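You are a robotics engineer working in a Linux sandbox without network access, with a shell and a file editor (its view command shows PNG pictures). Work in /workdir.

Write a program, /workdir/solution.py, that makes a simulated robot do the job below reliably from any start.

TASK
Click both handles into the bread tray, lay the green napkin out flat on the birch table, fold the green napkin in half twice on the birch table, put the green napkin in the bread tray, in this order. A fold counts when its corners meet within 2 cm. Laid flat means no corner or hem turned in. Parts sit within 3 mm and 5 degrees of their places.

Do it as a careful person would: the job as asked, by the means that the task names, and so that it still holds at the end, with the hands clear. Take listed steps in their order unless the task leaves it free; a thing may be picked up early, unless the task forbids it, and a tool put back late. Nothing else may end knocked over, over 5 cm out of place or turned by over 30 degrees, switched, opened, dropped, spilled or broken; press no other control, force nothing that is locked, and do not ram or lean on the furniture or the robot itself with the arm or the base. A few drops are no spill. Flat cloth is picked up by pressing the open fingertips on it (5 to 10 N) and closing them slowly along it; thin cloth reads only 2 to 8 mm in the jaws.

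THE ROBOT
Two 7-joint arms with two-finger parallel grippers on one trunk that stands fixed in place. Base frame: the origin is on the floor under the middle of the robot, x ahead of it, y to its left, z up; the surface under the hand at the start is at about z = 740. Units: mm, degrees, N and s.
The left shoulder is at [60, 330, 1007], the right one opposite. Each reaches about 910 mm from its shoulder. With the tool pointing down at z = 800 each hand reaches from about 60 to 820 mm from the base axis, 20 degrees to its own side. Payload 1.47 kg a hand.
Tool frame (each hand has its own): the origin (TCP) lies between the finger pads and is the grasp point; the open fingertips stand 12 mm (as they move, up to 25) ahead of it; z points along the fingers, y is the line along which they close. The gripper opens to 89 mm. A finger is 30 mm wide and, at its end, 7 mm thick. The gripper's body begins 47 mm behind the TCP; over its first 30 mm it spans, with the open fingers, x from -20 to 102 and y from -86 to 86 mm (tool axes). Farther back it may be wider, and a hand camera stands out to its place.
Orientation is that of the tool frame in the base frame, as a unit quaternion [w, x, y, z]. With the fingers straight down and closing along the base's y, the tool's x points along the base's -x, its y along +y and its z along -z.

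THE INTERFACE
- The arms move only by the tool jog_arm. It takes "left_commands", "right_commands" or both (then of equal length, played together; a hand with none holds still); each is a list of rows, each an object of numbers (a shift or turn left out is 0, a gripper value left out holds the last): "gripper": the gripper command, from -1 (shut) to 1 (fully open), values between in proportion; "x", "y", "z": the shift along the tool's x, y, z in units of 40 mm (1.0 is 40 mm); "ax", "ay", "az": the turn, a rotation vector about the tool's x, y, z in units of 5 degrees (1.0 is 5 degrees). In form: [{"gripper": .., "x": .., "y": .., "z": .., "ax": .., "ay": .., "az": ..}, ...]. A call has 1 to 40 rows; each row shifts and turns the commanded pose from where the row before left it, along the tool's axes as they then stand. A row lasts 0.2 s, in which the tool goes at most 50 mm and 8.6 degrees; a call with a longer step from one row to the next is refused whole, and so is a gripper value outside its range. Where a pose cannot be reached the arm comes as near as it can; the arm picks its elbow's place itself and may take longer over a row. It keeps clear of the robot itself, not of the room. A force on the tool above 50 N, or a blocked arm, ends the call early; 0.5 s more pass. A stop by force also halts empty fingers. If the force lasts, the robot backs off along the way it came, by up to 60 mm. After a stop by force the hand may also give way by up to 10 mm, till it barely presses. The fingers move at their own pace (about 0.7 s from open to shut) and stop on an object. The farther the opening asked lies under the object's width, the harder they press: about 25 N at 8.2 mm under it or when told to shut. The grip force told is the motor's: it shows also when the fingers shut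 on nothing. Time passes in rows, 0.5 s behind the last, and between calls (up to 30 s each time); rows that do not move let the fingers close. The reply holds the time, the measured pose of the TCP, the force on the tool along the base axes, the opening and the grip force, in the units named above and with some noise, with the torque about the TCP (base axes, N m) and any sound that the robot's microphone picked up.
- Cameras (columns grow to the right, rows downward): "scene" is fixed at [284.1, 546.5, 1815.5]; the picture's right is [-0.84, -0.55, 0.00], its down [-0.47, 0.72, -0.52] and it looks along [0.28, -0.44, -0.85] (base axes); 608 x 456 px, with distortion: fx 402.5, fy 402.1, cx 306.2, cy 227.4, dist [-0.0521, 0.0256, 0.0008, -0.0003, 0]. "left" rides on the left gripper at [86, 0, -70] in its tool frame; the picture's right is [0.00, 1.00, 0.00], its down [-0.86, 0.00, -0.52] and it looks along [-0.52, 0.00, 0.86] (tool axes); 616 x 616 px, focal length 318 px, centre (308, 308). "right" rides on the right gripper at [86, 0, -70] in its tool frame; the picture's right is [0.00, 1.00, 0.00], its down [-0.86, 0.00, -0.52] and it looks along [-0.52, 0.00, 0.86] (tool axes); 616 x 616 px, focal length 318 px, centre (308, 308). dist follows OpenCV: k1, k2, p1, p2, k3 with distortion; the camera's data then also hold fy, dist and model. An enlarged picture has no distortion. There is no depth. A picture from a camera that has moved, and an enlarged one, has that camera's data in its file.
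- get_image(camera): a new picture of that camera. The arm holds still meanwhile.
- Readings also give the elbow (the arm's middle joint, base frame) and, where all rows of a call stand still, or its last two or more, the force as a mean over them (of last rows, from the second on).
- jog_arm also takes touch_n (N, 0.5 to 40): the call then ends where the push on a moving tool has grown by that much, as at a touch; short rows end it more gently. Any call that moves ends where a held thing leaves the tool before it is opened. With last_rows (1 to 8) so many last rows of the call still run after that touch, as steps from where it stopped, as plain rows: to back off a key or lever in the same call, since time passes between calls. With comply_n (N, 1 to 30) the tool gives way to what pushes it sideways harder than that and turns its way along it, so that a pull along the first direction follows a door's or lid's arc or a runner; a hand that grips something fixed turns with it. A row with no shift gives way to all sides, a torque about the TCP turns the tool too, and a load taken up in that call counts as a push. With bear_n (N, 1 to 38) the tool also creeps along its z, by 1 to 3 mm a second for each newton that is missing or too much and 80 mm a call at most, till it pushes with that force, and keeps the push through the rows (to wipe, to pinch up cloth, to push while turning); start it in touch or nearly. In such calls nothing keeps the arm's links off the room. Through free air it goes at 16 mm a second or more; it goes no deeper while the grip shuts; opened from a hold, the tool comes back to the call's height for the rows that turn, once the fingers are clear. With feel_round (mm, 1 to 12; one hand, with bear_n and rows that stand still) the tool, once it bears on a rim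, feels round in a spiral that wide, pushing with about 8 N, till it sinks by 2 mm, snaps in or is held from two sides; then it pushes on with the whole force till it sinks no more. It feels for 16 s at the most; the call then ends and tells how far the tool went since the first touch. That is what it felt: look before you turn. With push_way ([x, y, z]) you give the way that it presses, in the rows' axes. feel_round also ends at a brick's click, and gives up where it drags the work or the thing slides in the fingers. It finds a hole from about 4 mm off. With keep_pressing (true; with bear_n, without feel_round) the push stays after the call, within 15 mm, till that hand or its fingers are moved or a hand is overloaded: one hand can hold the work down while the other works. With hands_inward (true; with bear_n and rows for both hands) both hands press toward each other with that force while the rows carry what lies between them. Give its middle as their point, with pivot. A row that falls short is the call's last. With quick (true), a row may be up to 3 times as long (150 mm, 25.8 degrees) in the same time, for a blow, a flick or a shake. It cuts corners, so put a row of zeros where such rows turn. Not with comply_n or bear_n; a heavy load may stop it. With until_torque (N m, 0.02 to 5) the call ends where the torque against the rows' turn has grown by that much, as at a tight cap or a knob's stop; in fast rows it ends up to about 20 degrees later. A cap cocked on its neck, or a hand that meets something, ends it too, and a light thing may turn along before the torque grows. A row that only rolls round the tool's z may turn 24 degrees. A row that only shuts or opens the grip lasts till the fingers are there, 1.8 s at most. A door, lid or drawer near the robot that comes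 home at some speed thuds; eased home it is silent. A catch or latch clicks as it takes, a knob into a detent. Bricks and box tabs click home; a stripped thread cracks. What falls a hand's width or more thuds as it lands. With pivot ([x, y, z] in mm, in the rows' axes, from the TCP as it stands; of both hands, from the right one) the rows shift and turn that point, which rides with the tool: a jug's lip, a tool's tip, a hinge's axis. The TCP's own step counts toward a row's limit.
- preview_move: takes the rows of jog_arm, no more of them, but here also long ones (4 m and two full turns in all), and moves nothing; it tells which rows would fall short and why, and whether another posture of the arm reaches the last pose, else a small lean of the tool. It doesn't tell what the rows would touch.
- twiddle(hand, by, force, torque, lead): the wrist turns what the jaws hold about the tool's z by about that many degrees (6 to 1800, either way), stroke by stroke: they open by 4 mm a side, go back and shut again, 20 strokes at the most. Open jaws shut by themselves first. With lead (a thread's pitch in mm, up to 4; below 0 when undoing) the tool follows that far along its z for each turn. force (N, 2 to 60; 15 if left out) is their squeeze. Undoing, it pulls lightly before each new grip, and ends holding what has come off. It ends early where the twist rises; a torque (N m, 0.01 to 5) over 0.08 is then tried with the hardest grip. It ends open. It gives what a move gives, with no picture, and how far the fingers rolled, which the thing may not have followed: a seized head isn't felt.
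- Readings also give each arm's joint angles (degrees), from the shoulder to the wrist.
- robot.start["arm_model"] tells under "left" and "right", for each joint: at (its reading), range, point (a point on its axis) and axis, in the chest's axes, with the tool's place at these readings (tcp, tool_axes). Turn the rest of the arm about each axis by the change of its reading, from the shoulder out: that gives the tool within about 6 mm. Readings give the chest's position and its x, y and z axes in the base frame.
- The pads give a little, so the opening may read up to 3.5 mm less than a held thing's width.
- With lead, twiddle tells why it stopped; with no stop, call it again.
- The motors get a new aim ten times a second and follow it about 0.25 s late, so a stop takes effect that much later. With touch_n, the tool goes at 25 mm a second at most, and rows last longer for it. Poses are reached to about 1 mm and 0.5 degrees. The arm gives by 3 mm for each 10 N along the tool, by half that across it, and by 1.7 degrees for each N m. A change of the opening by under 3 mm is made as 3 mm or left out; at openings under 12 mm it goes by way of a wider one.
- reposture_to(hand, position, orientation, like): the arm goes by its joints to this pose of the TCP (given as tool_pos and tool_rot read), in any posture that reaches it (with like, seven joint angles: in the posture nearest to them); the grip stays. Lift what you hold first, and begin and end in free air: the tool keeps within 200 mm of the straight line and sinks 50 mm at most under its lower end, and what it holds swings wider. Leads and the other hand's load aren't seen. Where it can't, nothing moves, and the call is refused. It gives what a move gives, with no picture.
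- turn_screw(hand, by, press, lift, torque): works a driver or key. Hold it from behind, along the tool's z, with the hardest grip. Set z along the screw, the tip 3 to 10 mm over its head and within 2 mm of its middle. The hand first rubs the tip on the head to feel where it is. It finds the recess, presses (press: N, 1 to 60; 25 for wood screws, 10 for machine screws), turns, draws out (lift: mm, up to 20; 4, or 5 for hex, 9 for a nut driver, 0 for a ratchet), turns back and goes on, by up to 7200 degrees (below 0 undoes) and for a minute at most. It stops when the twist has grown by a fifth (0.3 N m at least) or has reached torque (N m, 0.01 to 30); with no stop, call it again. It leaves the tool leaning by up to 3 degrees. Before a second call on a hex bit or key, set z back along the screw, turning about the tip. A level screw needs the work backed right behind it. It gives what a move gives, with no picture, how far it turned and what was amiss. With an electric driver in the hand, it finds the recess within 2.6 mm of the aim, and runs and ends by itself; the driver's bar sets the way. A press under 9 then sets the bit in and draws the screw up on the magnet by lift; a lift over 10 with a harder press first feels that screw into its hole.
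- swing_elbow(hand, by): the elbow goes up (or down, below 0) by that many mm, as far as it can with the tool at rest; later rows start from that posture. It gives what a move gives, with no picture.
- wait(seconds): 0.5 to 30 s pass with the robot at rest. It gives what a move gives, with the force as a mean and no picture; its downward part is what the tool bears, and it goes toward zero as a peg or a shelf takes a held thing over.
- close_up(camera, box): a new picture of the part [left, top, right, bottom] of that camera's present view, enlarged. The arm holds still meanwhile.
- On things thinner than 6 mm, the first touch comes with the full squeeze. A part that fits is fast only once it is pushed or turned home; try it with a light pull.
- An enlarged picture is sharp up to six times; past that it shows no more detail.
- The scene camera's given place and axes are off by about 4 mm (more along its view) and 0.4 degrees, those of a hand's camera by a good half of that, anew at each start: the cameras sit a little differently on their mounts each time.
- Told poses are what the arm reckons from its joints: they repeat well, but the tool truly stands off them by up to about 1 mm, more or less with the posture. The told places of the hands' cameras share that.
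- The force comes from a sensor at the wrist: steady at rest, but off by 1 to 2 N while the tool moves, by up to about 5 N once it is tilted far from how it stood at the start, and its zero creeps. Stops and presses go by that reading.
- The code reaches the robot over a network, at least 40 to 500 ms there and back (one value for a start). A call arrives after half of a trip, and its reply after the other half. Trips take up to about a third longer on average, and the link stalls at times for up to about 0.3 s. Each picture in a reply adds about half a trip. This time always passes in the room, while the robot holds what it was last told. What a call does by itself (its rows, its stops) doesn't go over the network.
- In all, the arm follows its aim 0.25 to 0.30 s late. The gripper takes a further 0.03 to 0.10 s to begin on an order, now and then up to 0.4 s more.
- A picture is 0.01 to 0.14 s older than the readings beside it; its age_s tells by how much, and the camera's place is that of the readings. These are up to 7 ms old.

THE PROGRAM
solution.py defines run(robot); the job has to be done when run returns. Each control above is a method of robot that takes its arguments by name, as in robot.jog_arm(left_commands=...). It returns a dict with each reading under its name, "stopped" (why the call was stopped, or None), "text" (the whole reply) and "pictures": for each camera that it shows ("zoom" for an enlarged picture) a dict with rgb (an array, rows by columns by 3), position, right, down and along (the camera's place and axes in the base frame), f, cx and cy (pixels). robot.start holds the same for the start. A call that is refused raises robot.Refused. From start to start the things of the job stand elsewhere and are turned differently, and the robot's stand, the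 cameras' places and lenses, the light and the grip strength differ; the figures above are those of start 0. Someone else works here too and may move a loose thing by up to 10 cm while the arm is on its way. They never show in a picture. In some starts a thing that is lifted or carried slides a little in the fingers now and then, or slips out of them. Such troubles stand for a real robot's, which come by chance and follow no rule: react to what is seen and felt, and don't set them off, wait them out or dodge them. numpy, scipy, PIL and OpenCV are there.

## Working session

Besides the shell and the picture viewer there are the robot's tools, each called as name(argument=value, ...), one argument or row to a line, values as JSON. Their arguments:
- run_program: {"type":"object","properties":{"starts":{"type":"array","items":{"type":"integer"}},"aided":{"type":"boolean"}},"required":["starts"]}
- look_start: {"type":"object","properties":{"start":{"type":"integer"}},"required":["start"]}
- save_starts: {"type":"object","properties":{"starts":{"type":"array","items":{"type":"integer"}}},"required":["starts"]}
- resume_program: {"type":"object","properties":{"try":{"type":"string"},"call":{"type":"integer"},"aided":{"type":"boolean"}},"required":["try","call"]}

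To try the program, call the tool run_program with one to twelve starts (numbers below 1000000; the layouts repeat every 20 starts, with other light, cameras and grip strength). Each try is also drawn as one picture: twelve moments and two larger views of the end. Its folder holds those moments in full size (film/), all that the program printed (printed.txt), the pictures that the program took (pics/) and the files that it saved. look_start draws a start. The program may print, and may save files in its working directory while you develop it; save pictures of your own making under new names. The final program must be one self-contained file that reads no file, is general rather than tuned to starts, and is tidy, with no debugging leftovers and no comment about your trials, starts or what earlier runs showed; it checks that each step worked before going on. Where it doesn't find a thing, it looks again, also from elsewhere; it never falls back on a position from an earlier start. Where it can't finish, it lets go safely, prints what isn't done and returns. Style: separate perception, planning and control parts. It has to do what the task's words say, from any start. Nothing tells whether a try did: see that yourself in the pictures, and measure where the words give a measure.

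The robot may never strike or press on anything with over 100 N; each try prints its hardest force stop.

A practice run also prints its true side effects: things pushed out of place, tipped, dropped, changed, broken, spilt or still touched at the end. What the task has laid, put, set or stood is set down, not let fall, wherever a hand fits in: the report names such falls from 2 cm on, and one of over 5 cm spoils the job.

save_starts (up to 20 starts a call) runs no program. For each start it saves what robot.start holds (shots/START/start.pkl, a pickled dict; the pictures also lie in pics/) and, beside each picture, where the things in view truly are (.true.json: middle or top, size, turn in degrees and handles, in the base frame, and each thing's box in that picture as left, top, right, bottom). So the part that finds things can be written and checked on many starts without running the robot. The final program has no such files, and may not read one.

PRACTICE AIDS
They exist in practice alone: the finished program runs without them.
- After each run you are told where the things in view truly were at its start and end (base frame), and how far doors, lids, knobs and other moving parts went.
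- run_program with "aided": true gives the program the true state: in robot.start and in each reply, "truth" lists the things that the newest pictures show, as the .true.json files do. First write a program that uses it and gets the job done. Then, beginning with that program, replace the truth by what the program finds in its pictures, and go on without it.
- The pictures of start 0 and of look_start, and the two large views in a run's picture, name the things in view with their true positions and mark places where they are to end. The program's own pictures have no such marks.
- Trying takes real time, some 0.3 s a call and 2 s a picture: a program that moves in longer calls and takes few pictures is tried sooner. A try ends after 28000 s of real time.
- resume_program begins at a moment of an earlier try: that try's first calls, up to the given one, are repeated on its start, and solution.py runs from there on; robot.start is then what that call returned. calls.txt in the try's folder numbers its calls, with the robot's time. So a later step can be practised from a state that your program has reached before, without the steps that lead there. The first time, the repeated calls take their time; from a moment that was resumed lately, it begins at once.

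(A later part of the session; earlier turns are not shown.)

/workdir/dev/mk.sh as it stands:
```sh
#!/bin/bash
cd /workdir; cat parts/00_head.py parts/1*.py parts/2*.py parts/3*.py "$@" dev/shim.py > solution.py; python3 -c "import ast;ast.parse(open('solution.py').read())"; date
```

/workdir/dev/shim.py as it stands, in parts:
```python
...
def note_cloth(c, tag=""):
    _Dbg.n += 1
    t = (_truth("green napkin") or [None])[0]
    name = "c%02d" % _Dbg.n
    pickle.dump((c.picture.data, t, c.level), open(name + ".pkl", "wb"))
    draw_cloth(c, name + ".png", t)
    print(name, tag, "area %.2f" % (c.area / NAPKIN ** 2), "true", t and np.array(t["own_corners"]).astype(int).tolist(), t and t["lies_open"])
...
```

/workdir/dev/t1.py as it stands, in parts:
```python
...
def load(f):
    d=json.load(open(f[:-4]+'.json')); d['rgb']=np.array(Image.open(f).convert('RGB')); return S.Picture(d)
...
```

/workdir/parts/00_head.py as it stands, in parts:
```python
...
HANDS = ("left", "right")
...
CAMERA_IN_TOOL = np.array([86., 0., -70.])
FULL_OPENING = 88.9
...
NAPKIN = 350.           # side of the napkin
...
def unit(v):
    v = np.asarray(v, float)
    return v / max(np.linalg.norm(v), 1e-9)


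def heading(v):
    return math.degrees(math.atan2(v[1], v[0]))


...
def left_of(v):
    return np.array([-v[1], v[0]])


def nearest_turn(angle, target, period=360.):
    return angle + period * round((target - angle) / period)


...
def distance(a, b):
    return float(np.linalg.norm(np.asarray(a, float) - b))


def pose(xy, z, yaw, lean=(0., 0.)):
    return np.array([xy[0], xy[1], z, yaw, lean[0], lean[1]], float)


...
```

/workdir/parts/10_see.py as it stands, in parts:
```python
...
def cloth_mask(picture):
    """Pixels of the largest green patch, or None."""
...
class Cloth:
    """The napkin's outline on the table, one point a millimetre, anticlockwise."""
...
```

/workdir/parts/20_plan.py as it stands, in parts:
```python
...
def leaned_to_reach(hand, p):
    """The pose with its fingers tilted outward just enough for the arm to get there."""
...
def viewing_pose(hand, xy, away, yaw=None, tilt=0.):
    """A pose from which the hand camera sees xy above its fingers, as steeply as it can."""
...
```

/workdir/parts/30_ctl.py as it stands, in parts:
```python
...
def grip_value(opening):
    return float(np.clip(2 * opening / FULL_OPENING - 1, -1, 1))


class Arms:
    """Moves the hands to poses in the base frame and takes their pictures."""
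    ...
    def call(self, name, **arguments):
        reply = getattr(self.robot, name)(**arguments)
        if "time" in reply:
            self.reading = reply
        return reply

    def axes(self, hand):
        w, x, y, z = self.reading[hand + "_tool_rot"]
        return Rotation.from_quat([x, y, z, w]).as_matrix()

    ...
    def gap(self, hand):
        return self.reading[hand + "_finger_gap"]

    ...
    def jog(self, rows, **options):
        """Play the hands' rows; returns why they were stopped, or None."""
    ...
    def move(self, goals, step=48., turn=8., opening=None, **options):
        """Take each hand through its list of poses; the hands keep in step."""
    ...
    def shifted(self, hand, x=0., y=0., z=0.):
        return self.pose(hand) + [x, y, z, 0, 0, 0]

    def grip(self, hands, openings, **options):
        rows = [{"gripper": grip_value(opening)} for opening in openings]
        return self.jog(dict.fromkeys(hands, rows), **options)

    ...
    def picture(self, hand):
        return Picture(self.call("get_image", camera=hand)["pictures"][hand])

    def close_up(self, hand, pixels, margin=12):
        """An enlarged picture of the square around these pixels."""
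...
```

```bash
cd /workdir && cat dev/mock.py dev/sheet.py dev/mont.py dev/t1.py dev/t3.py; cat runs/008_start4/log.txt | cut -c1-260; ls runs/008_start4 runs/008_start4/*/; cat runs/008_start4/calls.txt | tail -15
```

```text
"""Kinematic stand-in for the robot: catches coding errors only."""
import sys, os, pickle, numpy as np, cv2, importlib.util
from scipy.spatial.transform import Rotation as Ro
spec=importlib.util.spec_from_file_location('sol','/workdir/solution.py'); S=importlib.util.module_from_spec(spec); sys.modules['sol']=S; spec.loader.exec_module(S)
class Mock:
    class Refused(Exception): pass
    def __init__(s, shapes, start=1):
        s.start=pickle.load(open(f'/workdir/shots/{start}/start.pkl','rb')); s.r=dict(s.start); s.shapes=shapes; s.k=-1; s.t=0
        s.P={h:np.array(s.r[h+'_tool_pos']) for h in S.HANDS}
        s.R={h:Ro.from_quat(np.roll(s.r[h+'_tool_rot'],-1)).as_matrix() for h in S.HANDS}
        s.gap={h:88.9 for h in S.HANDS}; s.j7={h:s.r[h+'_joint angles'][6] for h in S.HANDS}
    def out(s,stopped=None,pics={}):
        r=dict(s.r); r['time']=s.t; r['stopped']=stopped; r['pictures']=pics; r['text']=''
        for h in S.HANDS:
            r[h+'_tool_pos']=s.P[h].tolist(); r[h+'_tool_rot']=np.roll(Ro.from_matrix(s.R[h]).as_quat(),1).tolist()
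            r[h+'_finger_gap']=s.gap[h]; r[h+'_gripper_force']=25 if s.gap[h]<3 else 0; r[h+'_joint angles']=[0]*6+[s.j7[h]]
        return r
    def jog_arm(s,left_commands=None,right_commands=None,**kw):
        if left_commands and right_commands: assert len(left_commands)==len(right_commands)
        for h,rows in (('left',left_commands),('right',right_commands)):
            if rows is None: continue
            assert 1<=len(rows)<=40
            if 'touch_n' in kw: rows=rows[:len(rows)//2+1]
            for w in rows:
                d=np.array([w.get(k,0) for k in 'xyz'])*40; a=np.array([w.get('a'+k,0) for k in 'xyz'])*5
                q=3 if kw.get('quick') else 1
                assert np.linalg.norm(d)<=50*q and np.linalg.norm(a)<=8.6*q,(d,a)
                e0=S.easy_yaw(h,s.P[h])
                s.P[h]=s.P[h]+s.R[h]@d; s.R[h]=s.R[h]@Ro.from_rotvec(a,degrees=True).as_matrix()
                s.j7[h]+=(-a[2]-(S.easy_yaw(h,s.P[h])-e0))*(1 if h=='left' else -1)
                if abs(s.j7[h])>172: print('!WRIST',h,s.j7[h])
                z=s.R[h][:,2]; o=s.P[h]-247*z-S.SHOULDER[h]; w_=np.hypot(o@z,np.linalg.norm(o-(o@z)*z)-76)
                if w_>640: print('!REACH',h,s.P[h].round(),round(w_))
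                if 'gripper' in w: assert -1<=w['gripper']<=1; s.gap[h]=max(2.,(w['gripper']+1)*44.45)
            n=len(rows)
        s.t+=.5+.2*n
        return s.out('touch' if 'touch_n' in kw else None)
    def wait(s,seconds): s.t+=seconds; return s.out()
    def render(s,h,box=None):
        R=s.R[h]; d=dict(position=s.P[h]+R@[86,0,-70],right=R[:,1],down=R@[-.856,0,-.517],along=R@[-.517,0,.856],f=318.,cx=308.,cy=308.)
        if box: k=616/(box[2]-box[0]); d.update(f=318*k,cx=(308-box[0])*k,cy=(308-box[1])*k)
        d['rgb']=np.zeros((616,616,3),np.uint8)+np.uint8([200,162,115])
        p=S.Picture(d); sh=np.array(s.shapes[min(s.k,len(s.shapes)-1)],float)
        cv2.fillPoly(d['rgb'],[(p.pixels(np.c_[sh,np.full(len(sh),741)])*16).astype(np.int32)],(70,95,70),cv2.LINE_AA,4)
        return d
    def get_image(s,camera): s.k+=1; return s.out(pics={camera:s.render(camera)})
    def close_up(s,camera,box): return dict(stopped=None,text='',pictures={'zoom':s.render(camera,box)})
def go(shapes,start=1):
    os.makedirs('/workdir/tmp/mock',exist_ok=True); os.chdir('/workdir/tmp/mock'); S.run(Mock(shapes,start))
heap=[[420,220],[600,200],[580,340],[430,350]]
wedge=[[430,390],[330,100],[430,-20],[530,90]]
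half=[[660,220],[660,-80],[400,-100],[360,230]]
flat=[[680,240],[680,-100],[340,-100],[340,240]]
if __name__=='__main__': go([heap,wedge,half,flat])
import sys,glob,re
from PIL import Image, ImageDraw
run=sys.argv[1]; size=int(sys.argv[2]); starts=sys.argv[3:]
dirs=sorted(glob.glob(f'runs/{run}_*'),key=lambda d:int(re.findall(r'start(\d+)',d)[0]))
if starts: dirs=[d for d in dirs if re.findall(r'start(\d+)',d)[0] in starts]
rows=[sorted(glob.glob(d+'/c[0-9]*.png')) for d in dirs]
n=max(map(len,rows)); cols=min(n,1920//size)
R=sum((len(r)+cols-1)//cols for r in rows)
W=Image.new('RGB',(cols*size,R*size)); y=0
for d,r in zip(dirs,rows):
    tags=dict(re.findall(r'^(c\d+) (\S+)',open(d+'/log.txt').read(),re.M))
    for i,f in enumerate(r):
        im=Image.open(f).resize((size,size),Image.LANCZOS); k=f.split('/')[-1][:-4]
        ImageDraw.Draw(im).text((3,3),re.findall(r'start(\d+)',d)[0]+' '+k+' '+tags.get(k,''),fill=(255,255,0),font_size=13,stroke_width=1,stroke_fill=(0,0,0))
        W.paste(im,((i%cols)*size,(y+i//cols)*size))
    y+=(len(r)+cols-1)//cols
W.save('tmp/m.png')
import sys,glob
from PIL import Image, ImageDraw
def mont(files,out,cols=3,size=500):
    rows=(len(files)+cols-1)//cols
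    ims=[Image.open(f).convert('RGB') for f in files]
    H=max(int(im.height*size/im.width) for im in ims)
    W=Image.new('RGB',(cols*size,rows*H))
    for i,(f,im) in enumerate(zip(files,ims)):
        im=im.resize((size,int(im.height*size/im.width)),Image.LANCZOS)
        ImageDraw.Draw(im).text((3,3),f.split('/')[1][:14]+' '+f.split('/')[-1][:-4],fill=(255,255,0),font_size=14,stroke_width=1,stroke_fill=(0,0,0))
        W.paste(im,((i%cols)*size,(i//cols)*H))
    W.save(out)
if __name__=='__main__':
    mont(sys.argv[3:],'tmp/m.png',int(sys.argv[1]),int(sys.argv[2]))
import sys,glob,json; sys.path.insert(0,'.')
import solution as S, numpy as np, cv2
from PIL import Image
def load(f):
    d=json.load(open(f[:-4]+'.json')); d['rgb']=np.array(Image.open(f).convert('RGB')); return S.Picture(d)
if __name__=='__main__':
  i=0
  for f in sorted(glob.glob('runs/006_start9/pics/*t.png')+glob.glob('runs/006_start12/pics/*t.png')):
    if '000_' in f: continue
    p=load(f); c=S.Cloth(p,S.cloth_mask(p)); S.draw_cloth(c,'tmp/t%02d.png'%i); i+=1
import sys,glob,pickle; sys.path.insert(0,'.')
import solution as S, numpy as np
def loadc(f):
    d,t,l=pickle.load(open(f,'rb')); p=S.Picture(d); return S.Cloth(p,S.cloth_mask(p),l),t
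if __name__=='__main__':
  for f in sys.argv[2:]:
    c,t=loadc(f); C=np.array(t['own_corners']); Q=c.picture.on_level(c.picture.pixels(C),741)
    for k in c.corners:
        d=np.linalg.norm(Q-k.tip,axis=1)
        if d.min()<10 or k.clean>float(sys.argv[1]): print(f[5:-4],'TRUE' if d.min()<10 else '    ','d %3.0f z %2.0f ang %3.0f blunt %.1f crease %.3f runs %3d %3d clean %.2f'%(d.min(),C[d.argmin(),2]-740,k.angle,k.blunt,k.crease,k.run_ahead,k.run_back,k.clean))
    #1 t=5.2 jog_arm  | l [456.3, 278.5, 1150.2, 172.5, 15.0, -2.0] F[0.1, -0.1, -0.3] g88.7/0 | r [379.7, -330.3, 1019.0, 189.8, -0.1, 0.1] F[-0.2, 0.3, 0.3] g88.7/0
c01 start area 0.28 true [[422, 191, 741], [448, 275, 740], [449, 277, 776], [655, 212, 741]] 0.26
single [655.68493222 210.95804188] 0.9998030596611948
    #4 t=10.8 jog_arm  | l [638.5, 219.6, 790.6, 246.2, -0.1, 0.1] F[0.2, -0.1, 0.2] g31.6/0
    #5 t=12.8 jog_arm  | l [638.0, 217.2, 770.4, 246.2, -0.1, 0.1] F[0.1, 0.2, 0.0] g31.6/0
    #6 t=14.3 jog_arm {'bear_n': 7, 'keep_pressing': True} | l [639.1, 217.0, 766.7, 246.2, 0.0, 0.0] F[-0.9, 0.3, 4.1] g31.9/1
    #7 t=16.9 jog_arm {'bear_n': 7} | l [639.4, 217.2, 766.7, 246.5, 0.4, -0.2] F[-1.1, 0.8, 6.9] g2.0/28
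    #8 t=21.3 jog_arm  | l [431.4, -109.8, 1240.4, 179.8, 10.5, -12.8] F[0.3, 0.0, -0.3] g2.0/28
    #9 t=22.6 wait {'seconds': 0.5} | l [430.9, -109.8, 1240.4, 179.8, 10.6, -12.9] F[0.1, -0.1, -0.3] g2.0/28 | r [380.1, -330.1, 1019.0, 189.9, -0.1, 0.1] F[-0.0, 0.2, 0.2] g88.7/0
    #10 t=27.5 jog_arm  | l [428.4, 399.6, 848.9, 180.1, -0.1, -0.1] F[-0.1, -0.5, -0.4] g2.0/28
    #11 t=30.1 jog_arm  | r [388.3, 80.7, 1149.8, 231.1, 9.7, 11.2] F[0.3, 0.1, -0.3] g88.7/0
c02 wedge area 0.63 true [[303, 135, 741], [430, -16, 741], [413, 163, 759], [430, 393, 819]] 0.54
far 416.40690827512816 [(50, 0.07), (65, 0.19), (294, 0.97), (284, 0.01), (290, 0.02), (416, 0.62), (344, 0.14), (56, 0.1)]
second [303.47281352 133.97142796] 0.9685398175779968
    #14 t=35.9 jog_arm  | r [317.8, 145.6, 790.1, 125.2, -0.0, 0.4] F[0.2, 0.0, 0.1] g31.6/0
    #15 t=37.1 jog_arm  | r [319.5, 145.1, 771.6, 125.2, -0.3, 0.0] F[0.2, 0.1, 0.3] g31.6/0
    #16 t=38.5 jog_arm {'bear_n': 7, 'keep_pressing': True} | r [320.3, 146.2, 766.0, 125.2, 0.1, 0.1] F[0.0, -0.4, 3.1] g31.9/1
    #17 t=41.6 jog_arm {'bear_n': 7} | r [320.2, 146.6, 765.8, 125.3, 0.0, 0.3] F[-0.1, -0.2, 6.9] g1.7/28
    #18 t=45.0 jog_arm  | l [400.2, 200.3, 1139.9, 203.4, -0.3, -0.2] F[0.4, 0.4, -0.7] g2.0/28 | r [399.4, -59.9, 1136.6, 148.6, -0.1, -0.2] F[-0.1, 0.3, 0.2] g1.7/28
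    #19 t=47.5 jog_arm {'touch_n': 2.5} | l [400.2, 229.0, 1140.7, 203.3, 0.2, 0.2] F[0.5, -2.1, -0.2] g2.0/28 | r [399.5, -88.8, 1137.8, 148.6, -0.1, -0.1] F[-0.4, 2.1, 0.2] g1.7/28 stopped in row 8 (right hand): the force on the tool changed by as much as wa
stretched to 317.8007709241751
    #20 t=49.5 jog_arm  | l [249.9, 225.0, 1129.6, 203.3, -0.2, -0.0] F[0.4, -0.6, -0.3] g2.0/28 | r [250.0, -85.6, 1128.7, 148.5, -0.0, -0.1] F[-0.2, 0.5, 0.1] g1.7/28
    #21 t=50.7 wait {'seconds': 0.5} | l [250.0, 224.9, 1129.7, 203.3, -0.2, -0.0] F[0.2, -0.4, -0.3] g2.0/28 | r [250.5, -85.4, 1128.9, 148.5, -0.0, -0.1] F[-0.2, 0.3, -0.1] g1.7/28
    #22 t=54.8 jog_arm  | l [661.4, 224.3, 771.6, 203.1, 0.2, 0.0] F[-0.4, -1.1, 1.3] g2.0/28 | r [661.3, -83.4, 773.6, 148.6, 0.0, 0.1] F[-0.8, 1.8, 4.3] g1.7/27
    #23 t=57.2 jog_arm  | l [660.8, 225.4, 770.7, 203.1, 0.2, 0.0] F[0.0, -0.2, 0.1] g40.0/0 | r [662.3, -82.7, 773.9, 148.6, 0.0, 0.1] F[-0.0, 0.3, 0.4] g39.7/0
    #24 t=58.6 jog_arm  | l [660.6, 225.5, 880.3, 203.2, 0.2, 0.0] F[0.0, 0.0, -0.5] g40.0/0 | r [660.3, -84.9, 880.4, 148.6, 0.0, 0.1] F[-0.4, 0.1, 0.0] g39.7/0
    #25 t=62.1 jog_arm  | l [435.5, 104.5, 1151.1, 148.8, 12.7, -7.9] F[-0.1, 0.0, -0.2] g40.0/0 | r [380.4, -328.3, 1021.7, 189.8, -0.1, -0.1] F[-0.1, -0.2, 0.2] g39.7/0
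c03 spread area 0.96 true [[662, -83, 753], [367, -82, 750], [365, 266, 745], [657, 223, 758]] 0.89
runs/008_start4:
c01.pkl
c01.png
c02.pkl
c02.png
c03.pkl
c03.png
calls.txt
film
film.png
log.txt
pics
printed.txt
solution.py

runs/008_start4/film/:
00_0s.png
01_5s.png
02_11s.png
03_17s.png
04_23s.png
05_30s.png
06_36s.png
07_42s.png
08_47s.png
09_55s.png
10_62s.png
11_63s.png

runs/008_start4/pics/:
000_left.json
000_left.png
000_right.json
000_right.png
000_scene.json
000_scene.png
003_left.json
003_left.png
004_zoom.json
004_zoom.png
017_right.json
017_right.png
018_zoom.json
018_zoom.png
036_left.json
036_left.png
037_zoom.json
037_zoom.png
13 30.8 s close_up
14 35.9 s jog_arm
15 37.1 s jog_arm
16 38.5 s jog_arm
17 41.6 s jog_arm
18 45.0 s jog_arm
19 47.5 s jog_arm
20 49.5 s jog_arm
21 50.7 s wait
22 54.8 s jog_arm
23 57.2 s jog_arm
24 58.6 s jog_arm
25 62.1 s jog_arm
26 62.5 s get_image
27 62.9 s close_up
```

```bash
cd /workdir && python3 -c "
import pickle,json
s=pickle.load(open('shots/0/start.pkl','rb'))
print(s.keys())
print(s['text'])
print(json.dumps(json.load(open('shots/0/pics/000_scene.true.json')),indent=0)[:3000].replace('\n',' '))
"; ls shots/0/pics
```

```text
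dict_keys(['stopped', 'text', 'time', 'left_tool_pos', 'left_tool_rot', 'left_ft_force', 'left_moment', 'left_finger_gap', 'left_gripper_force', 'left_joint angles', 'left_elbow', 'right_tool_pos', 'right_tool_rot', 'right_ft_force', 'right_moment', 'right_finger_gap', 'right_gripper_force', 'right_joint angles', 'right_elbow', 'chest position', 'chest axes', 'pictures', 'arm_model'])
time: 0.0
left_tool_pos: [446.7, 118.8, 1001.1]
left_tool_rot: [-0.001, 0.0, 1.0, 0.0]
left_ft_force: [0.0, 0.0, 0.0]
left_moment: [0.0, 0.0, 0.0]
left_finger_gap: 88.9
left_gripper_force: 0.1
left_joint angles: [40.7, -6.8, -11.5, 118.5, -1.4, 68.2, -150.3]
left_elbow: [79.0, 327.1, 1304.2]
right_tool_pos: [330.9, -624.9, 981.5]
right_tool_rot: [0.0, 0.0, 1.0, 0.0]
right_ft_force: [0.0, 0.0, 0.0]
right_moment: [0.0, 0.0, 0.0]
right_finger_gap: 88.9
right_gripper_force: 0.0
right_joint angles: [-44.1, -13.7, -3.1, 128.9, -0.8, 64.8, 133.2]
right_elbow: [45.0, -318.8, 1303.8]
chest position: [-0.0, -0.0, 1007.0]
chest axes: [[1.0, 0.0, 0.0], [0.0, 1.0, 0.0], [0.0, 0.0, 1.0]]
{ "time_s": 0.0, "things": [ { "name": "bread tray", "centre": [ 411.0, -391.0, 756.0 ], "size": [ 272.0, 256.0, 32.0 ], "yaw": -92.0, "tilt": 0, "foot_top_z": [ 740.0, 772.0 ], "box": [ 385, 132, 479, 223 ] }, { "name": "brass handle", "centre": [ 626.0, -457.0, 779.0 ], "size": [ 12.0, 92.0, 65.0 ], "yaw": 175.0, "tilt": 0, "foot_top_z": [ 746.0, 811.0 ], "box": [ 371, 121, 388, 143 ] }, { "name": "brass handle", "centre": [ 636.0, -337.0, 779.0 ], "size": [ 12.0, 92.0, 65.0 ], "yaw": 175.0, "tilt": 0, "foot_top_z": [ 746.0, 811.0 ], "box": [ 355, 140, 369, 154 ] }, { "name": "green napkin", "centre": [ 487.0, 274.0, 763.0 ], "corners": [ [ 409.0, 208.0, 760.0 ], [ 592.0, 179.0, 741.0 ], [ 591.0, 320.0, 749.0 ], [ 429.0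, 353.0, 760.0 ] ], "top_z": 807.0, "own_corners": [ [ 402.0, 223.0, 741.0 ], [ 449.0, 339.0, 741.0 ], [ 429.0, 309.0, 795.0 ], [ 592.0, 179.0, 741.0 ] ], "lies_open": 0.22, "box": [ 257, 280, 336, 361 ] }, { "name": "bread tray", "top": [ 411.0, -391.0, 748.0 ], "size": [ 242.0, 240.0 ], "yaw": -92.0 }, { "name": "handle block", "centre": [ 631.0, -397.0, 753.0 ], "size": [ 230.0, 60.0, 26.0 ], "yaw": -95.0, "tilt": 0, "foot_top_z": [ 740.0, 766.0 ], "box": [ 349, 124, 394, 158 ] } ] }
000_left.json
000_left.png
000_left.true.json
000_right.json
000_right.png
000_right.true.json
000_scene.json
000_scene.png
000_scene.true.json
```

View /workdir/runs/008_start4/film.png

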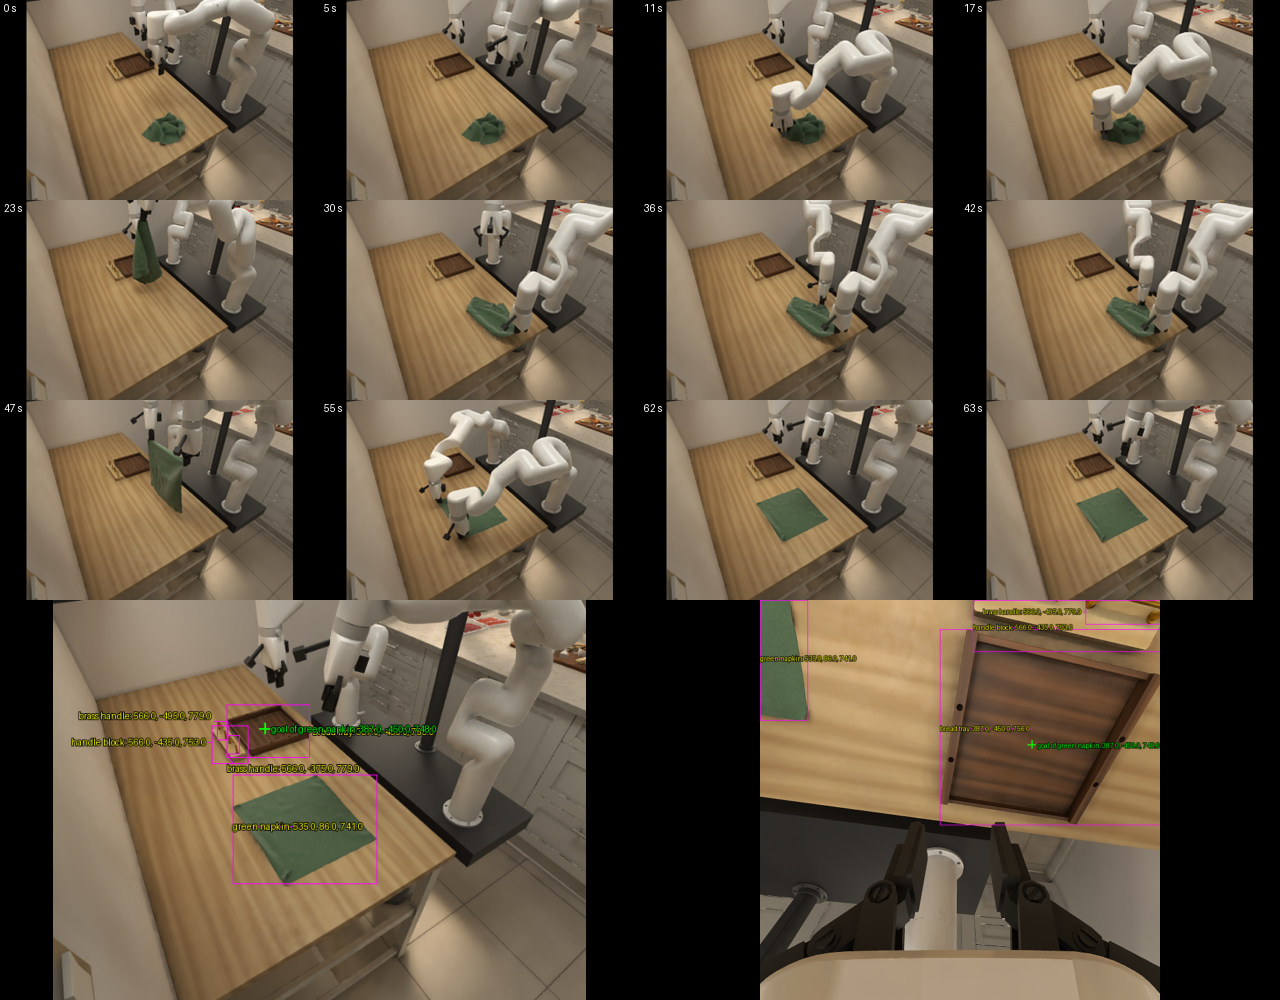

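View /workdir/runs/008_start4/pics/037_zoom.png

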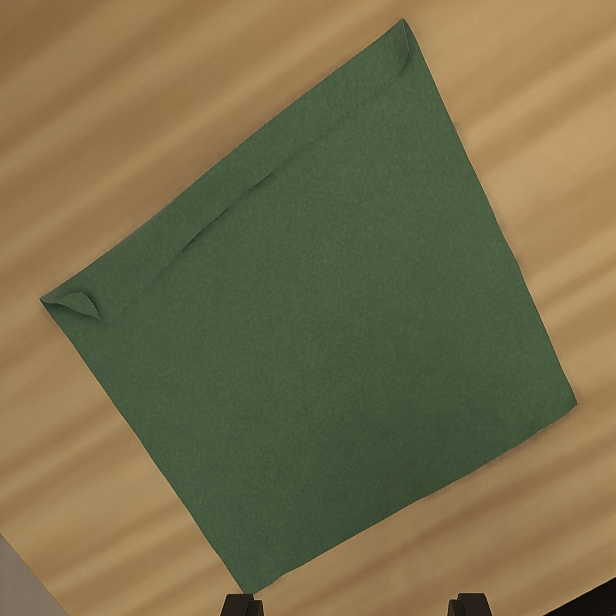

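```bash
cd /workdir && cat > dev/common.py <<'EOF'
PARK = {"right": pose([380, -330], 1020, 190), "left": pose([380, 380], 1020, 170)}
def see(arms, hand, xy, tag="", other=None, away=540., yaw=None):
    goals = {hand: viewing_pose(hand, xy, away, yaw)}
    goals.update(other or {})
    arms.move(goals, opening={hand: FULL_OPENING})
    pic = arms.picture(hand)
    mask = cloth_mask(pic)
    pic = arms.close_up(hand, np.argwhere(mask)[:, ::-1])
    c = Cloth(pic, cloth_mask(pic))
    note_cloth(c, tag)
    return c
_snaps = [0]
def snap(arms, cam, point, size, tag=""):
    if cam == "scene":
        d = SCENE[0]; W, H = 608, 456
    else:
        R = arms.axes(cam); W = H = 616
        d = dict(position=np.array(arms.reading[cam + "_tool_pos"]) + R @ CAMERA_IN_TOOL, right=R[:, 1], down=R @ [-.856, 0, -.517], along=R @ [-.517, 0, .856], f=318., cx=308., cy=308.)
    loc = np.array([d["right"], d["down"], d["along"]]) @ (np.asarray(point[:3], float) - d["position"])
    u = np.array([d["cx"], d["cy"]]) + d["f"] * loc[:2] / loc[2]
    s = int(np.clip(d["f"] * size / loc[2], 40, H))
    l, t = int(np.clip(u[0] - s / 2, 0, W - s)), int(np.clip(u[1] - s / 2, 0, H - s))
    im = arms.call("close_up", camera=cam, box=[l, t, l + s, t + s])["pictures"]["zoom"]["rgb"]
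    _snaps[0] += 1
    im = (255 * (np.asarray(im) / 255.) ** .7).astype(np.uint8)
    cv2.imwrite("s%02d_%s.png" % (_snaps[0], tag), im[..., ::-1])
SCENE = []
def tips(arms, hand):
    return np.array(arms.reading[hand + "_tool_pos"]) + arms.axes(hand)[:, 2] * 20
def own(arms, hands, tag, size=110):
    for h in hands: snap(arms, h, tips(arms, h), size, h[0] + "_" + tag)
def pinch(arms, grasps, width=32., force=7., z=769.):
    arms.move({h: [pose(xy, max(arms.pose(h)[2] - 150, 860), yaw), pose(xy, 830, yaw), pose(xy, 790, yaw)] for h, (xy, yaw) in grasps.items()}, opening=width)
    arms.move({h: pose(xy, z, yaw) for h, (xy, yaw) in grasps.items()}, step=12)
    rows = [{}] * 6 + [{"gripper": grip_value(w)} for w in np.linspace(width, 0, 6)[1:]] + [{}]
    arms.jog(dict.fromkeys(grasps, rows), bear_n=force)
    return all(arms.gap(h) > .8 for h in grasps)
def nearest_corner(c, xy):
    return min(c.corners, key=lambda k: distance(k.tip, xy))
def both(arms, fn, legs, **kw):
    ps = [fn(*l) for l in legs]
    return arms.move({h: [p[h] for p in ps] for h in HANDS}, **kw)
EOF
cat > dev/e6.py <<'EOF'
def run(robot):
    arms = Arms(robot)
    SCENE.append(robot.call_scene if False else arms.call("get_image", camera="scene")["pictures"]["scene"])
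    c = see(arms, "left", [490, 90], "begin", {"right": PARK["right"]})
    for variant in range(2):
        l, r = nearest_corner(c, c.middle + [-170, 170]), nearest_corner(c, c.middle + [-170, -170])
        hem = unit(l.tip - r.tip); inn = -left_of(hem)
        if variant == 0:
            g = {"left": (l.tip - 26 * hem + 3 * inn, 180.), "right": (r.tip + 26 * hem + 3 * inn, 180.)}
        else:
            g = {"left": (l.tip - 12 * hem + 12 * inn, 90.), "right": (r.tip + 12 * hem + 12 * inn, 270.)}
        g = {h: (xy, yaw + heading(inn)) for h, (xy, yaw) in g.items()}
        pinch(arms, g)
        own(arms, HANDS, "pinched")
        d = distance(g["left"][0], g["right"][0]) + 10
        yaws = {h: g[h][1] - heading(inn) for h in HANDS}
        at = lambda x, z: {h: leaned_to_reach(h, pose([x, 80 + s * d / 2], z, yaws[h])) for h, s in (("left", 1), ("right", -1))}
        both(arms, at, [(400, 850)], step=30)
        own(arms, HANDS, "lifted")
        both(arms, at, [(600, 1110), (660, 1120)], step=36)
        snap(arms, "scene", [660, 80, 930], 600, "hang")
        both(arms, at, [(620, 1080), (360, 810), (330, 772)], step=30)
        own(arms, HANDS, "down")
        snap(arms, "scene", [500, 80, 740], 600, "down")
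        arms.grip(HANDS, [20, 40])
        own(arms, HANDS, "open")
        arms.move({h: arms.shifted(h, z=110) for h in HANDS})
        c = see(arms, "left", [490, 90], "relaid", {"right": PARK["right"]})
EOF
dev/mk.sh dev/common.py dev/e6.py
```

```text
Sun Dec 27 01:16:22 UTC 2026
```

resume_program(
  try="008_start4",
  call=27,
  aided=true,
)

```text
start 4: the program ran to its end; ended at 119 s after 46 calls; force stops 0; side effects: none; picture: runs/009_start4/film.png
truly, at the start (base frame, mm): bread tray middle [387.0, -450.0, 756.0], turned -91.0 degrees; brass handle middle [566.0, -495.0, 779.0], turned -180.0 degrees; brass handle middle [566.0, -375.0, 779.0], turned -180.0 degrees; green napkin middle [505.0, 253.0, 759.0], its own corners [[422.0, 191.0, 741.0], [448.0, 275.0, 740.0], [449.0, 277.0, 776.0], [655.0, 212.0, 741.0]], 26% lying open; birch table top [596.0, -380.0, 740.0], turned -90.0 degrees; bread tray top [387.0, -450.0, 748.0], turned -91.0 degrees; handle block middle [566.0, -435.0, 753.0], turned -90.0 degrees
truly, at the end (base frame, mm): bread tray middle [387.0, -450.0, 756.0], turned -91.0 degrees; brass handle middle [566.0, -495.0, 779.0], turned -180.0 degrees; brass handle middle [566.0, -375.0, 779.0], turned -180.0 degrees; green napkin middle [556.0, 227.0, 748.0], its own corners [[598.0, 138.0, 751.0], [578.0, 233.0, 741.0], [324.0, 260.0, 742.0], [644.0, 291.0, 768.0]], 37% lying open; birch table top [596.0, -380.0, 740.0], turned -90.0 degrees; bread tray top [387.0, -450.0, 748.0], turned -91.0 degrees; handle block middle [566.0, -435.0, 753.0], turned -90.0 degrees
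real 145 s;
```

```bash
cd /workdir && cut -c1-230 runs/009_start4/log.txt; python3 dev/mont.py 6 320 $(ls -tr runs/009_start4/[sc][0-9]*.png)
```

```text
    #2 t=65.8 jog_arm  | l [432.8, 121.3, 1189.5, 150.7, 13.1, -7.2] F[0.2, 0.0, -0.1] g88.4/0 | r [379.4, -330.4, 1019.8, 190.2, -0.1, -0.1] F[0.0, 0.0, 0.1] g39.7/0
c01 begin area 0.91 true [[662, -83, 753], [367, -82, 750], [365, 266, 745], [657, 223, 758]] 0.89
    #5 t=70.4 jog_arm  | l [367.7, 237.1, 790.4, 180.0, -0.2, -0.1] F[0.0, 0.0, -0.3] g32.5/0 | r [370.0, -60.7, 789.1, 180.1, 0.2, 0.1] F[-0.1, 0.2, 0.4] g31.6/0
    #6 t=71.6 jog_arm  | l [368.0, 238.3, 768.3, 180.5, -0.1, -0.1] F[-0.2, 0.3, -0.1] g32.5/0 | r [368.9, -60.2, 769.1, 180.2, 0.2, 0.1] F[0.1, -0.1, 0.2] g31.6/0
    #7 t=75.6 jog_arm {'bear_n': 7.0} | l [370.3, 237.7, 766.1, 180.1, 0.3, -0.2] F[-0.6, -0.4, 6.5] g2.0/28 | r [370.0, -59.5, 765.7, 180.2, 0.5, 0.1] F[-0.5, -0.1, 6.2] g0.0/20
    #10 t=78.3 jog_arm  | l [398.2, 235.6, 848.1, 180.1, -0.1, 0.1] F[0.3, 0.0, -0.3] g2.0/28 | r [400.1, -75.7, 845.8, 179.8, -0.3, -0.1] F[0.0, -0.4, 0.0] g0.0/20
    #13 t=82.3 jog_arm  | l [660.9, 234.6, 1119.9, 180.2, 3.8, -0.3] F[0.2, 0.2, -0.3] g2.0/28 | r [659.6, -74.8, 1120.6, 179.9, 10.7, 4.5] F[-0.2, -0.1, 0.1] g0.0/20
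    #15 t=87.0 jog_arm  | l [330.2, 233.6, 770.7, 179.7, 0.3, -0.0] F[0.2, 0.0, 0.1] g2.0/28 | r [332.1, -73.6, 769.3, 180.0, 0.2, 0.2] F[0.0, -0.1, 0.2] g0.0/20
    #19 t=89.9 jog_arm  | l [330.2, 233.8, 770.9, 179.7, 0.3, -0.0] F[-0.1, 0.0, 0.1] g40.0/0 | r [332.1, -73.5, 769.3, 180.0, 0.2, 0.2] F[0.2, 0.0, 0.2] g40.0/0
    #22 t=92.2 jog_arm  | l [329.8, 234.0, 880.4, 179.7, 0.5, -0.1] F[0.3, 0.0, 0.1] g40.0/0 | r [331.3, -73.4, 879.8, 179.9, 0.3, 0.3] F[0.1, -0.2, 0.2] g40.0/0
    #23 t=94.7 jog_arm  | l [436.8, 122.5, 1189.8, 151.2, 12.7, -7.3] F[0.1, 0.2, 0.0] g88.7/0 | r [381.5, -330.0, 1020.5, 190.2, -0.1, -0.1] F[0.2, -0.1, 0.0] g40.0/0
c02 relaid area 0.37 true [[598, 138, 751], [578, 233, 741], [324, 260, 742], [644, 291, 768]] 0.37
    #26 t=98.5 jog_arm  | l [370.0, 204.3, 1089.5, 110.6, 4.2, -2.5] F[0.5, 1.8, -1.2] g31.6/0 | r [346.1, 53.7, 919.0, 243.2, -0.3, -0.4] F[-1.2, 0.9, -0.7] g31.9/0 left hand out of reach, approached as far as the arm can: row 10
    #27 t=100.3 jog_arm  | l [366.4, 206.7, 1049.5, 107.8, 3.7, -2.3] F[0.0, 0.2, -0.3] g31.6/0 | r [349.6, 73.6, 901.4, 245.6, -0.1, -0.5] F[0.0, 0.2, -0.1] g31.9/0 stops so far: 2 stopped in row 6 (left hand): the arm was blocke
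    #28 t=104.1 jog_arm {'bear_n': 7.0} | l [368.6, 205.4, 1014.4, 107.8, 3.5, -2.2] F[0.2, -0.0, 0.0] g0.0/23 | r [349.6, 72.9, 869.9, 245.6, -0.2, -0.5] F[-0.0, -0.1, 0.2] g0.0/22 stops so far: 2
    #31 t=105.9 jog_arm  | l [368.7, 205.5, 1014.7, 107.8, 3.6, -2.2] F[0.1, -0.1, -0.2] g0.0/23 | r [349.7, 72.9, 870.2, 245.6, -0.2, -0.5] F[0.1, -0.2, 0.1] g0.0/22 left hand out of reach, approached as far as the arm can: row 1
    #34 t=107.9 jog_arm  | l [392.2, 193.4, 1024.3, 106.1, 3.0, -2.0] F[-0.1, -0.2, 0.1] g0.0/23 | r [371.3, 73.9, 891.3, 247.7, 1.0, 0.4] F[-0.4, -0.4, 0.0] g0.0/22 right hand out of reach, approached as far as the arm can: row 1
    #36 t=109.3 jog_arm  | l [412.6, 183.3, 1029.8, 104.4, 2.7, -1.8] F[-0.3, 0.2, -0.1] g0.0/22 | r [378.8, 72.5, 896.3, 248.5, 1.2, 0.7] F[-0.1, -0.3, -0.1] g0.0/22 right hand out of reach, approached as far as the arm can: row 
    #40 t=112.3 jog_arm  | l [412.7, 183.4, 1029.4, 104.4, 2.7, -1.8] F[-0.2, 0.2, -0.0] g40.0/0 | r [379.2, 73.0, 896.7, 248.4, 1.2, 0.7] F[-0.2, -0.3, 0.1] g40.0/0 stops so far: 3
    #43 t=114.6 jog_arm  | l [412.0, 184.3, 1138.8, 104.4, 2.7, -1.9] F[0.1, 0.0, -0.4] g40.0/0 | r [378.8, 72.8, 1006.5, 248.4, 1.2, 0.7] F[-0.1, 0.0, 0.3] g40.0/0 stops so far: 3
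    #44 t=118.0 jog_arm  | l [433.5, 121.4, 1190.7, 151.1, 13.4, -7.3] F[0.2, 0.3, -0.1] g88.4/0 | r [380.6, -328.4, 1021.2, 189.9, 0.1, 0.0] F[0.2, -0.3, 0.0] g40.0/0 stops so far: 3
c03 relaid area 0.37 true [[598, 138, 751], [578, 233, 741], [324, 260, 742], [644, 291, 768]] 0.37
```

View /workdir/tmp/m.png

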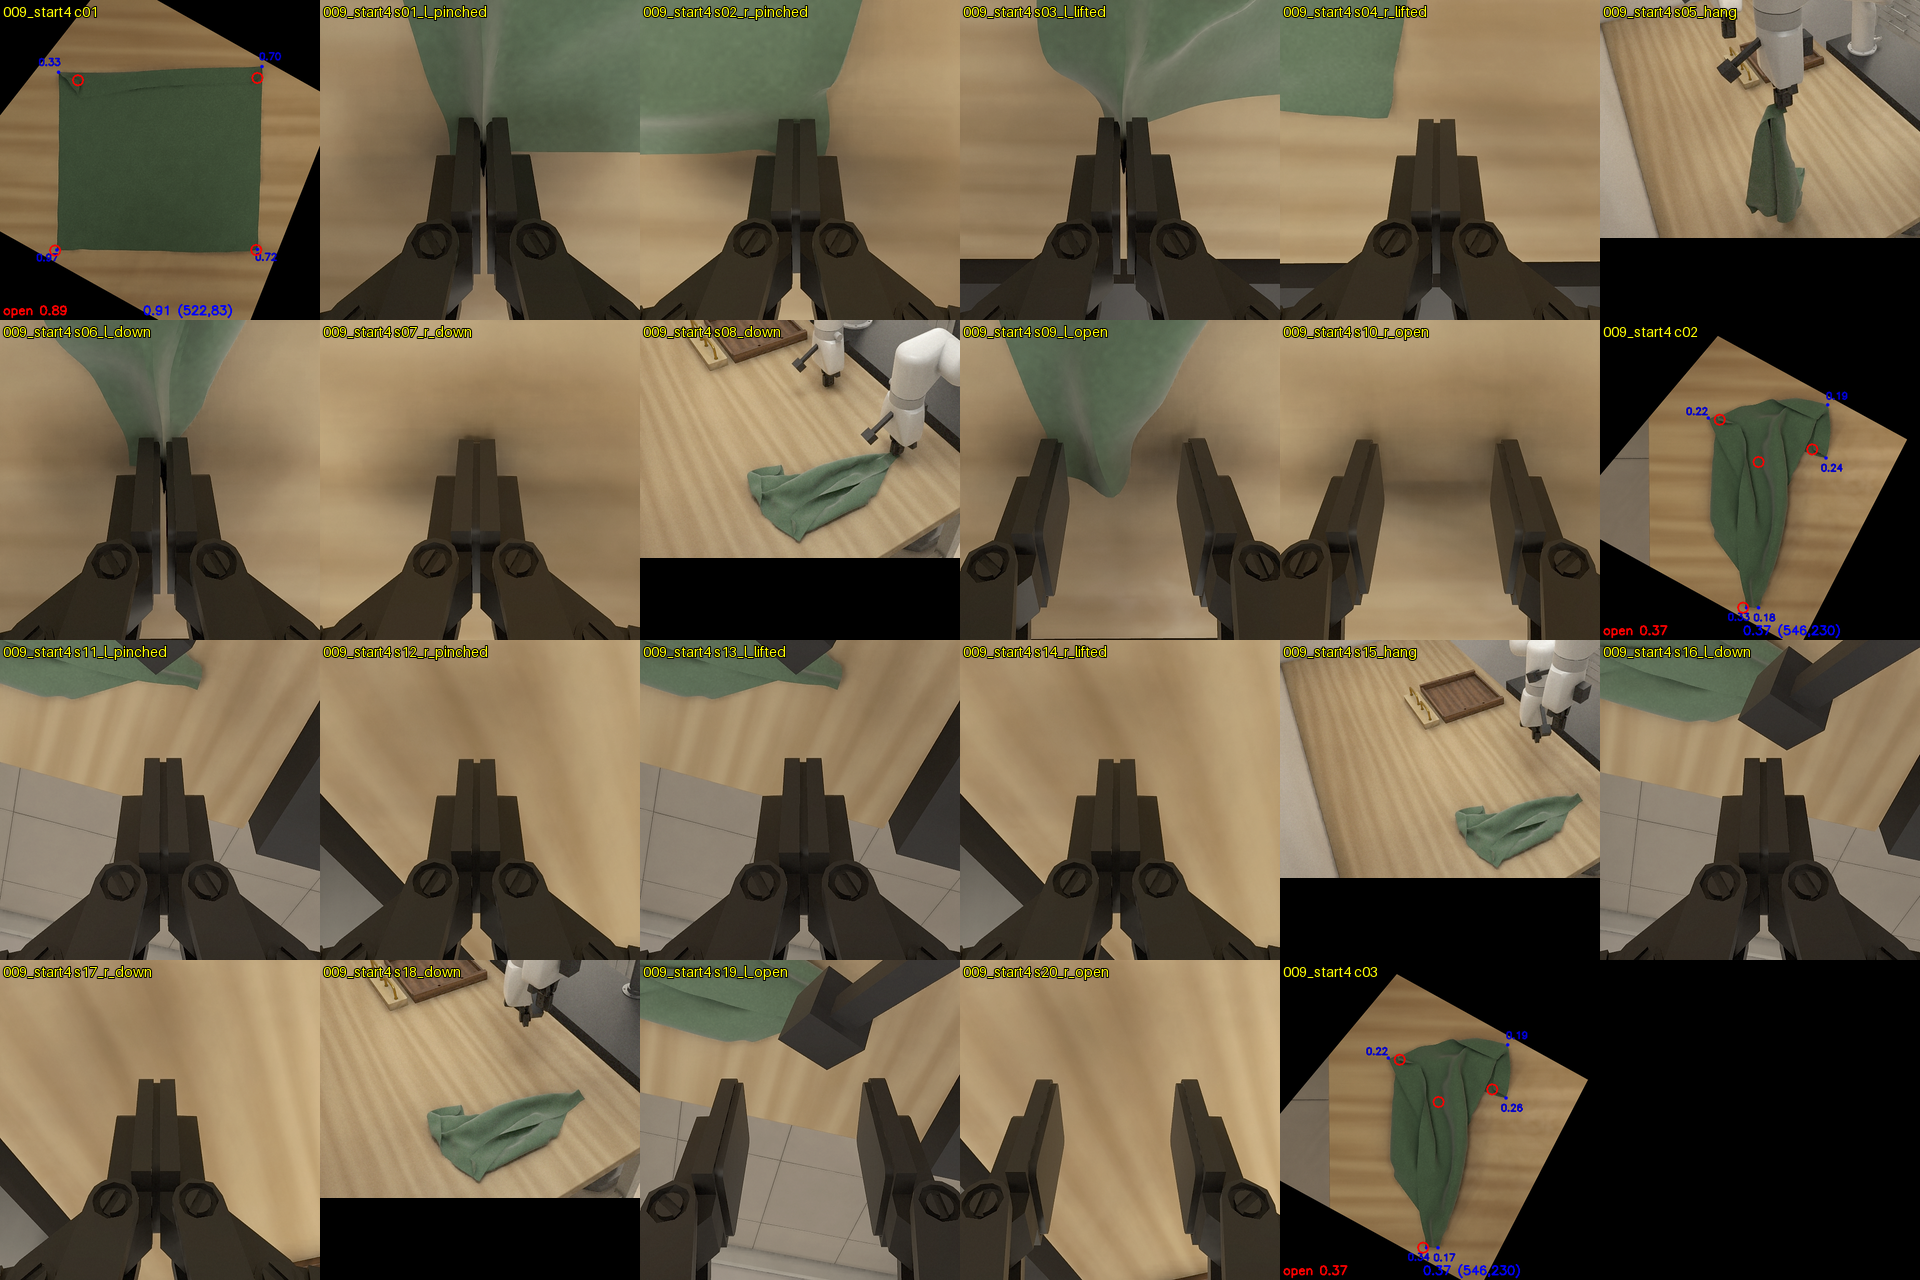

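```bash
cd /workdir && python3 - <<'EOF'
s=open('dev/common.py').read()
a=s.index('def pinch('); b=s.index('def nearest_corner')
s=s[:a]+'''def pinch(arms, grasps, force=7., z=769., steps=7, moving=1.):
    """grasps: hand -> (inner xy, outer xy, target yaw)"""
    mid = {h: (a + b) / 2 for h, (a, b, _) in grasps.items()}
    yaws = {h: nearest_turn(heading(b - a) + 90, t, 180) for h, (a, b, t) in grasps.items()}
    width = {h: distance(a, b) for h, (a, b, _) in grasps.items()}
    arms.move({h: [pose(mid[h], max(arms.pose(h)[2] - 150, min(arms.pose(h)[2], 860)), yaws[h]), pose(mid[h], 790, yaws[h])] for h in grasps}, opening=width)
    arms.move({h: pose(mid[h], z, yaws[h]) for h in grasps}, step=12)
    for h in grasps: assert distance(arms.pose(h)[:2], mid[h]) < 6
    rows = {}
    for h, (a, b, _) in grasps.items():
        s = np.sign(arms.axes(h)[:2, 1] @ (a - b)) * moving
        rows[h] = [{}] * 6 + [{"gripper": grip_value(w), "y": float(s * width[h] / 2 / steps / 40)} for w in np.linspace(width[h], 0, steps + 1)[1:]] + [{}]
    arms.jog(rows, bear_n=force)
    return [h for h in grasps if arms.gap(h) < .8]
'''+s[b:]
open('dev/common.py','w').write(s)
EOF
cat > dev/e6.py <<'EOF'
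def grasp_at(tip, hem, inn, kind):
    """hem: along the held hem into the cloth; inn: along the side hem"""
    if kind == "along": return tip + 46 * hem + 2 * inn, tip + 5 * hem + 2 * inn
    if kind == "across": return tip + 46 * inn + 2 * hem, tip + 5 * inn + 2 * hem
    if kind == "diag": d = unit(hem + inn); return tip + 36 * d, tip + 5 * d
def run(robot):
    arms = Arms(robot)
    SCENE.append(arms.call("get_image", camera="scene")["pictures"]["scene"])
    c = see(arms, "left", [490, 90], "begin", {"right": PARK["right"]})
    for kind in ("along", "across", "diag"):
        if c.area < .85 * NAPKIN ** 2: break
        l, r = nearest_corner(c, c.middle + [-170, 170]), nearest_corner(c, c.middle + [-170, -170])
        hem = unit(l.tip - r.tip); inn = -left_of(hem)
        t = {"along": 0, "across": 90, "diag": 45}[kind]
        g = {"left": (*grasp_at(l.tip, -hem, inn, kind), 180. - t), "right": (*grasp_at(r.tip, hem, inn, kind), 180. + t)}
        if kind == "across": g = {h: (a, b, 360 - y) for h, (a, b, y) in g.items()}
        missed = pinch(arms, g)
        own(arms, HANDS, kind + "_pinched")
        if missed: print("!missed", kind, missed); break
        d = distance(arms.pose("left")[:2], arms.pose("right")[:2])
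        yaws = {h: arms.pose(h)[3] - heading(inn) for h in HANDS}
        at = lambda x, z: {h: leaned_to_reach(h, pose([x, 80 + s * d / 2], z, yaws[h])) for h, s in (("left", 1), ("right", -1))}
        both(arms, at, [(420, 850), (600, 1110), (660, 1120)], step=36)
        snap(arms, "scene", [660, 80, 930], 600, "hang")
        both(arms, at, [(620, 1080), (380, 810), (350, 772)], step=30)
        own(arms, HANDS, "down")
        arms.grip(HANDS, [20, 40, 60])
        own(arms, HANDS, "open")
        arms.move({h: arms.shifted(h, z=110) for h in HANDS})
        c = see(arms, "left", [490, 90], "relaid", {"right": PARK["right"]})
EOF
dev/mk.sh dev/common.py dev/e6.py
```

```text
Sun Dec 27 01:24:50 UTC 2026
```

resume_program(
  try="008_start4",
  call=27,
  aided=true,
)

```text
start 4: the program ran to its end; ended at 139 s after 43 calls; force stops 0; side effects: bread napkin is still touched; picture: runs/010_start4/film.png
truly, at the start (base frame, mm): bread tray middle [387.0, -450.0, 756.0], turned -91.0 degrees; brass handle middle [566.0, -495.0, 779.0], turned -180.0 degrees; brass handle middle [566.0, -375.0, 779.0], turned -180.0 degrees; green napkin middle [505.0, 253.0, 759.0], its own corners [[422.0, 191.0, 741.0], [448.0, 275.0, 740.0], [449.0, 277.0, 776.0], [655.0, 212.0, 741.0]], 26% lying open; birch table top [596.0, -380.0, 740.0], turned -90.0 degrees; bread tray top [387.0, -450.0, 748.0], turned -91.0 degrees; handle block middle [566.0, -435.0, 753.0], turned -90.0 degrees
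truly, at the end (base frame, mm): bread tray middle [387.0, -450.0, 756.0], turned -91.0 degrees; brass handle middle [566.0, -495.0, 779.0], turned -180.0 degrees; brass handle middle [566.0, -375.0, 779.0], turned -180.0 degrees; green napkin middle [479.0, 80.0, 743.0], its own corners [[638.0, -91.0, 741.0], [341.0, -57.0, 740.0], [344.0, 223.0, 740.0], [618.0, 224.0, 741.0]], 84% lying open; birch table top [596.0, -380.0, 740.0], turned -90.0 degrees; bread tray top [387.0, -450.0, 748.0], turned -91.0 degrees; handle block middle [566.0, -435.0, 753.0], turned -90.0 degrees
real 241 s; !missed diag ['left']
```

```bash
cd /workdir && cut -c1-230 runs/010_start4/log.txt | grep -E "bear|^c|rror|File"; python3 dev/mont.py 8 240 $(ls -tr runs/010_start4/[sc][0-9]*.png | tail -n +2)
```

```text
c01 begin area 0.91 true [[662, -83, 753], [367, -82, 750], [365, 266, 745], [657, 223, 758]] 0.89
    #7 t=75.2 jog_arm {'bear_n': 7.0} | l [369.2, 218.3, 766.1, 180.5, 0.6, 0.1] F[-0.7, 1.9, 7.6] g2.0/28 | r [369.7, -41.6, 766.1, 179.9, 0.2, -0.0] F[0.1, -1.3, 5.1] g2.0/28
c02 relaid area 0.89 true [[670, -95, 741], [348, -82, 745], [354, 244, 741], [653, 222, 741]] 0.87
    #24 t=106.5 jog_arm {'bear_n': 7.0} | l [402.6, 234.6, 766.1, 268.9, -0.3, -0.3] F[-0.9, -0.3, 4.0] g2.0/28 | r [395.1, -82.8, 766.0, 89.0, 0.2, -0.0] F[-1.6, 0.1, 6.4] g2.9/4
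c03 relaid area 0.88 true [[639, -91, 741], [323, -80, 744], [321, 244, 741], [618, 224, 741]] 0.86
    #41 t=137.6 jog_arm {'bear_n': 7.0} | l [349.3, 214.8, 766.0, 45.6, 0.4, -0.4] F[-2.4, 2.0, 12.0] g0.0/1 | r [349.9, -54.7, 766.0, 135.5, 0.4, 0.4] F[-1.7, -1.8, 7.5] g2.3/6
```

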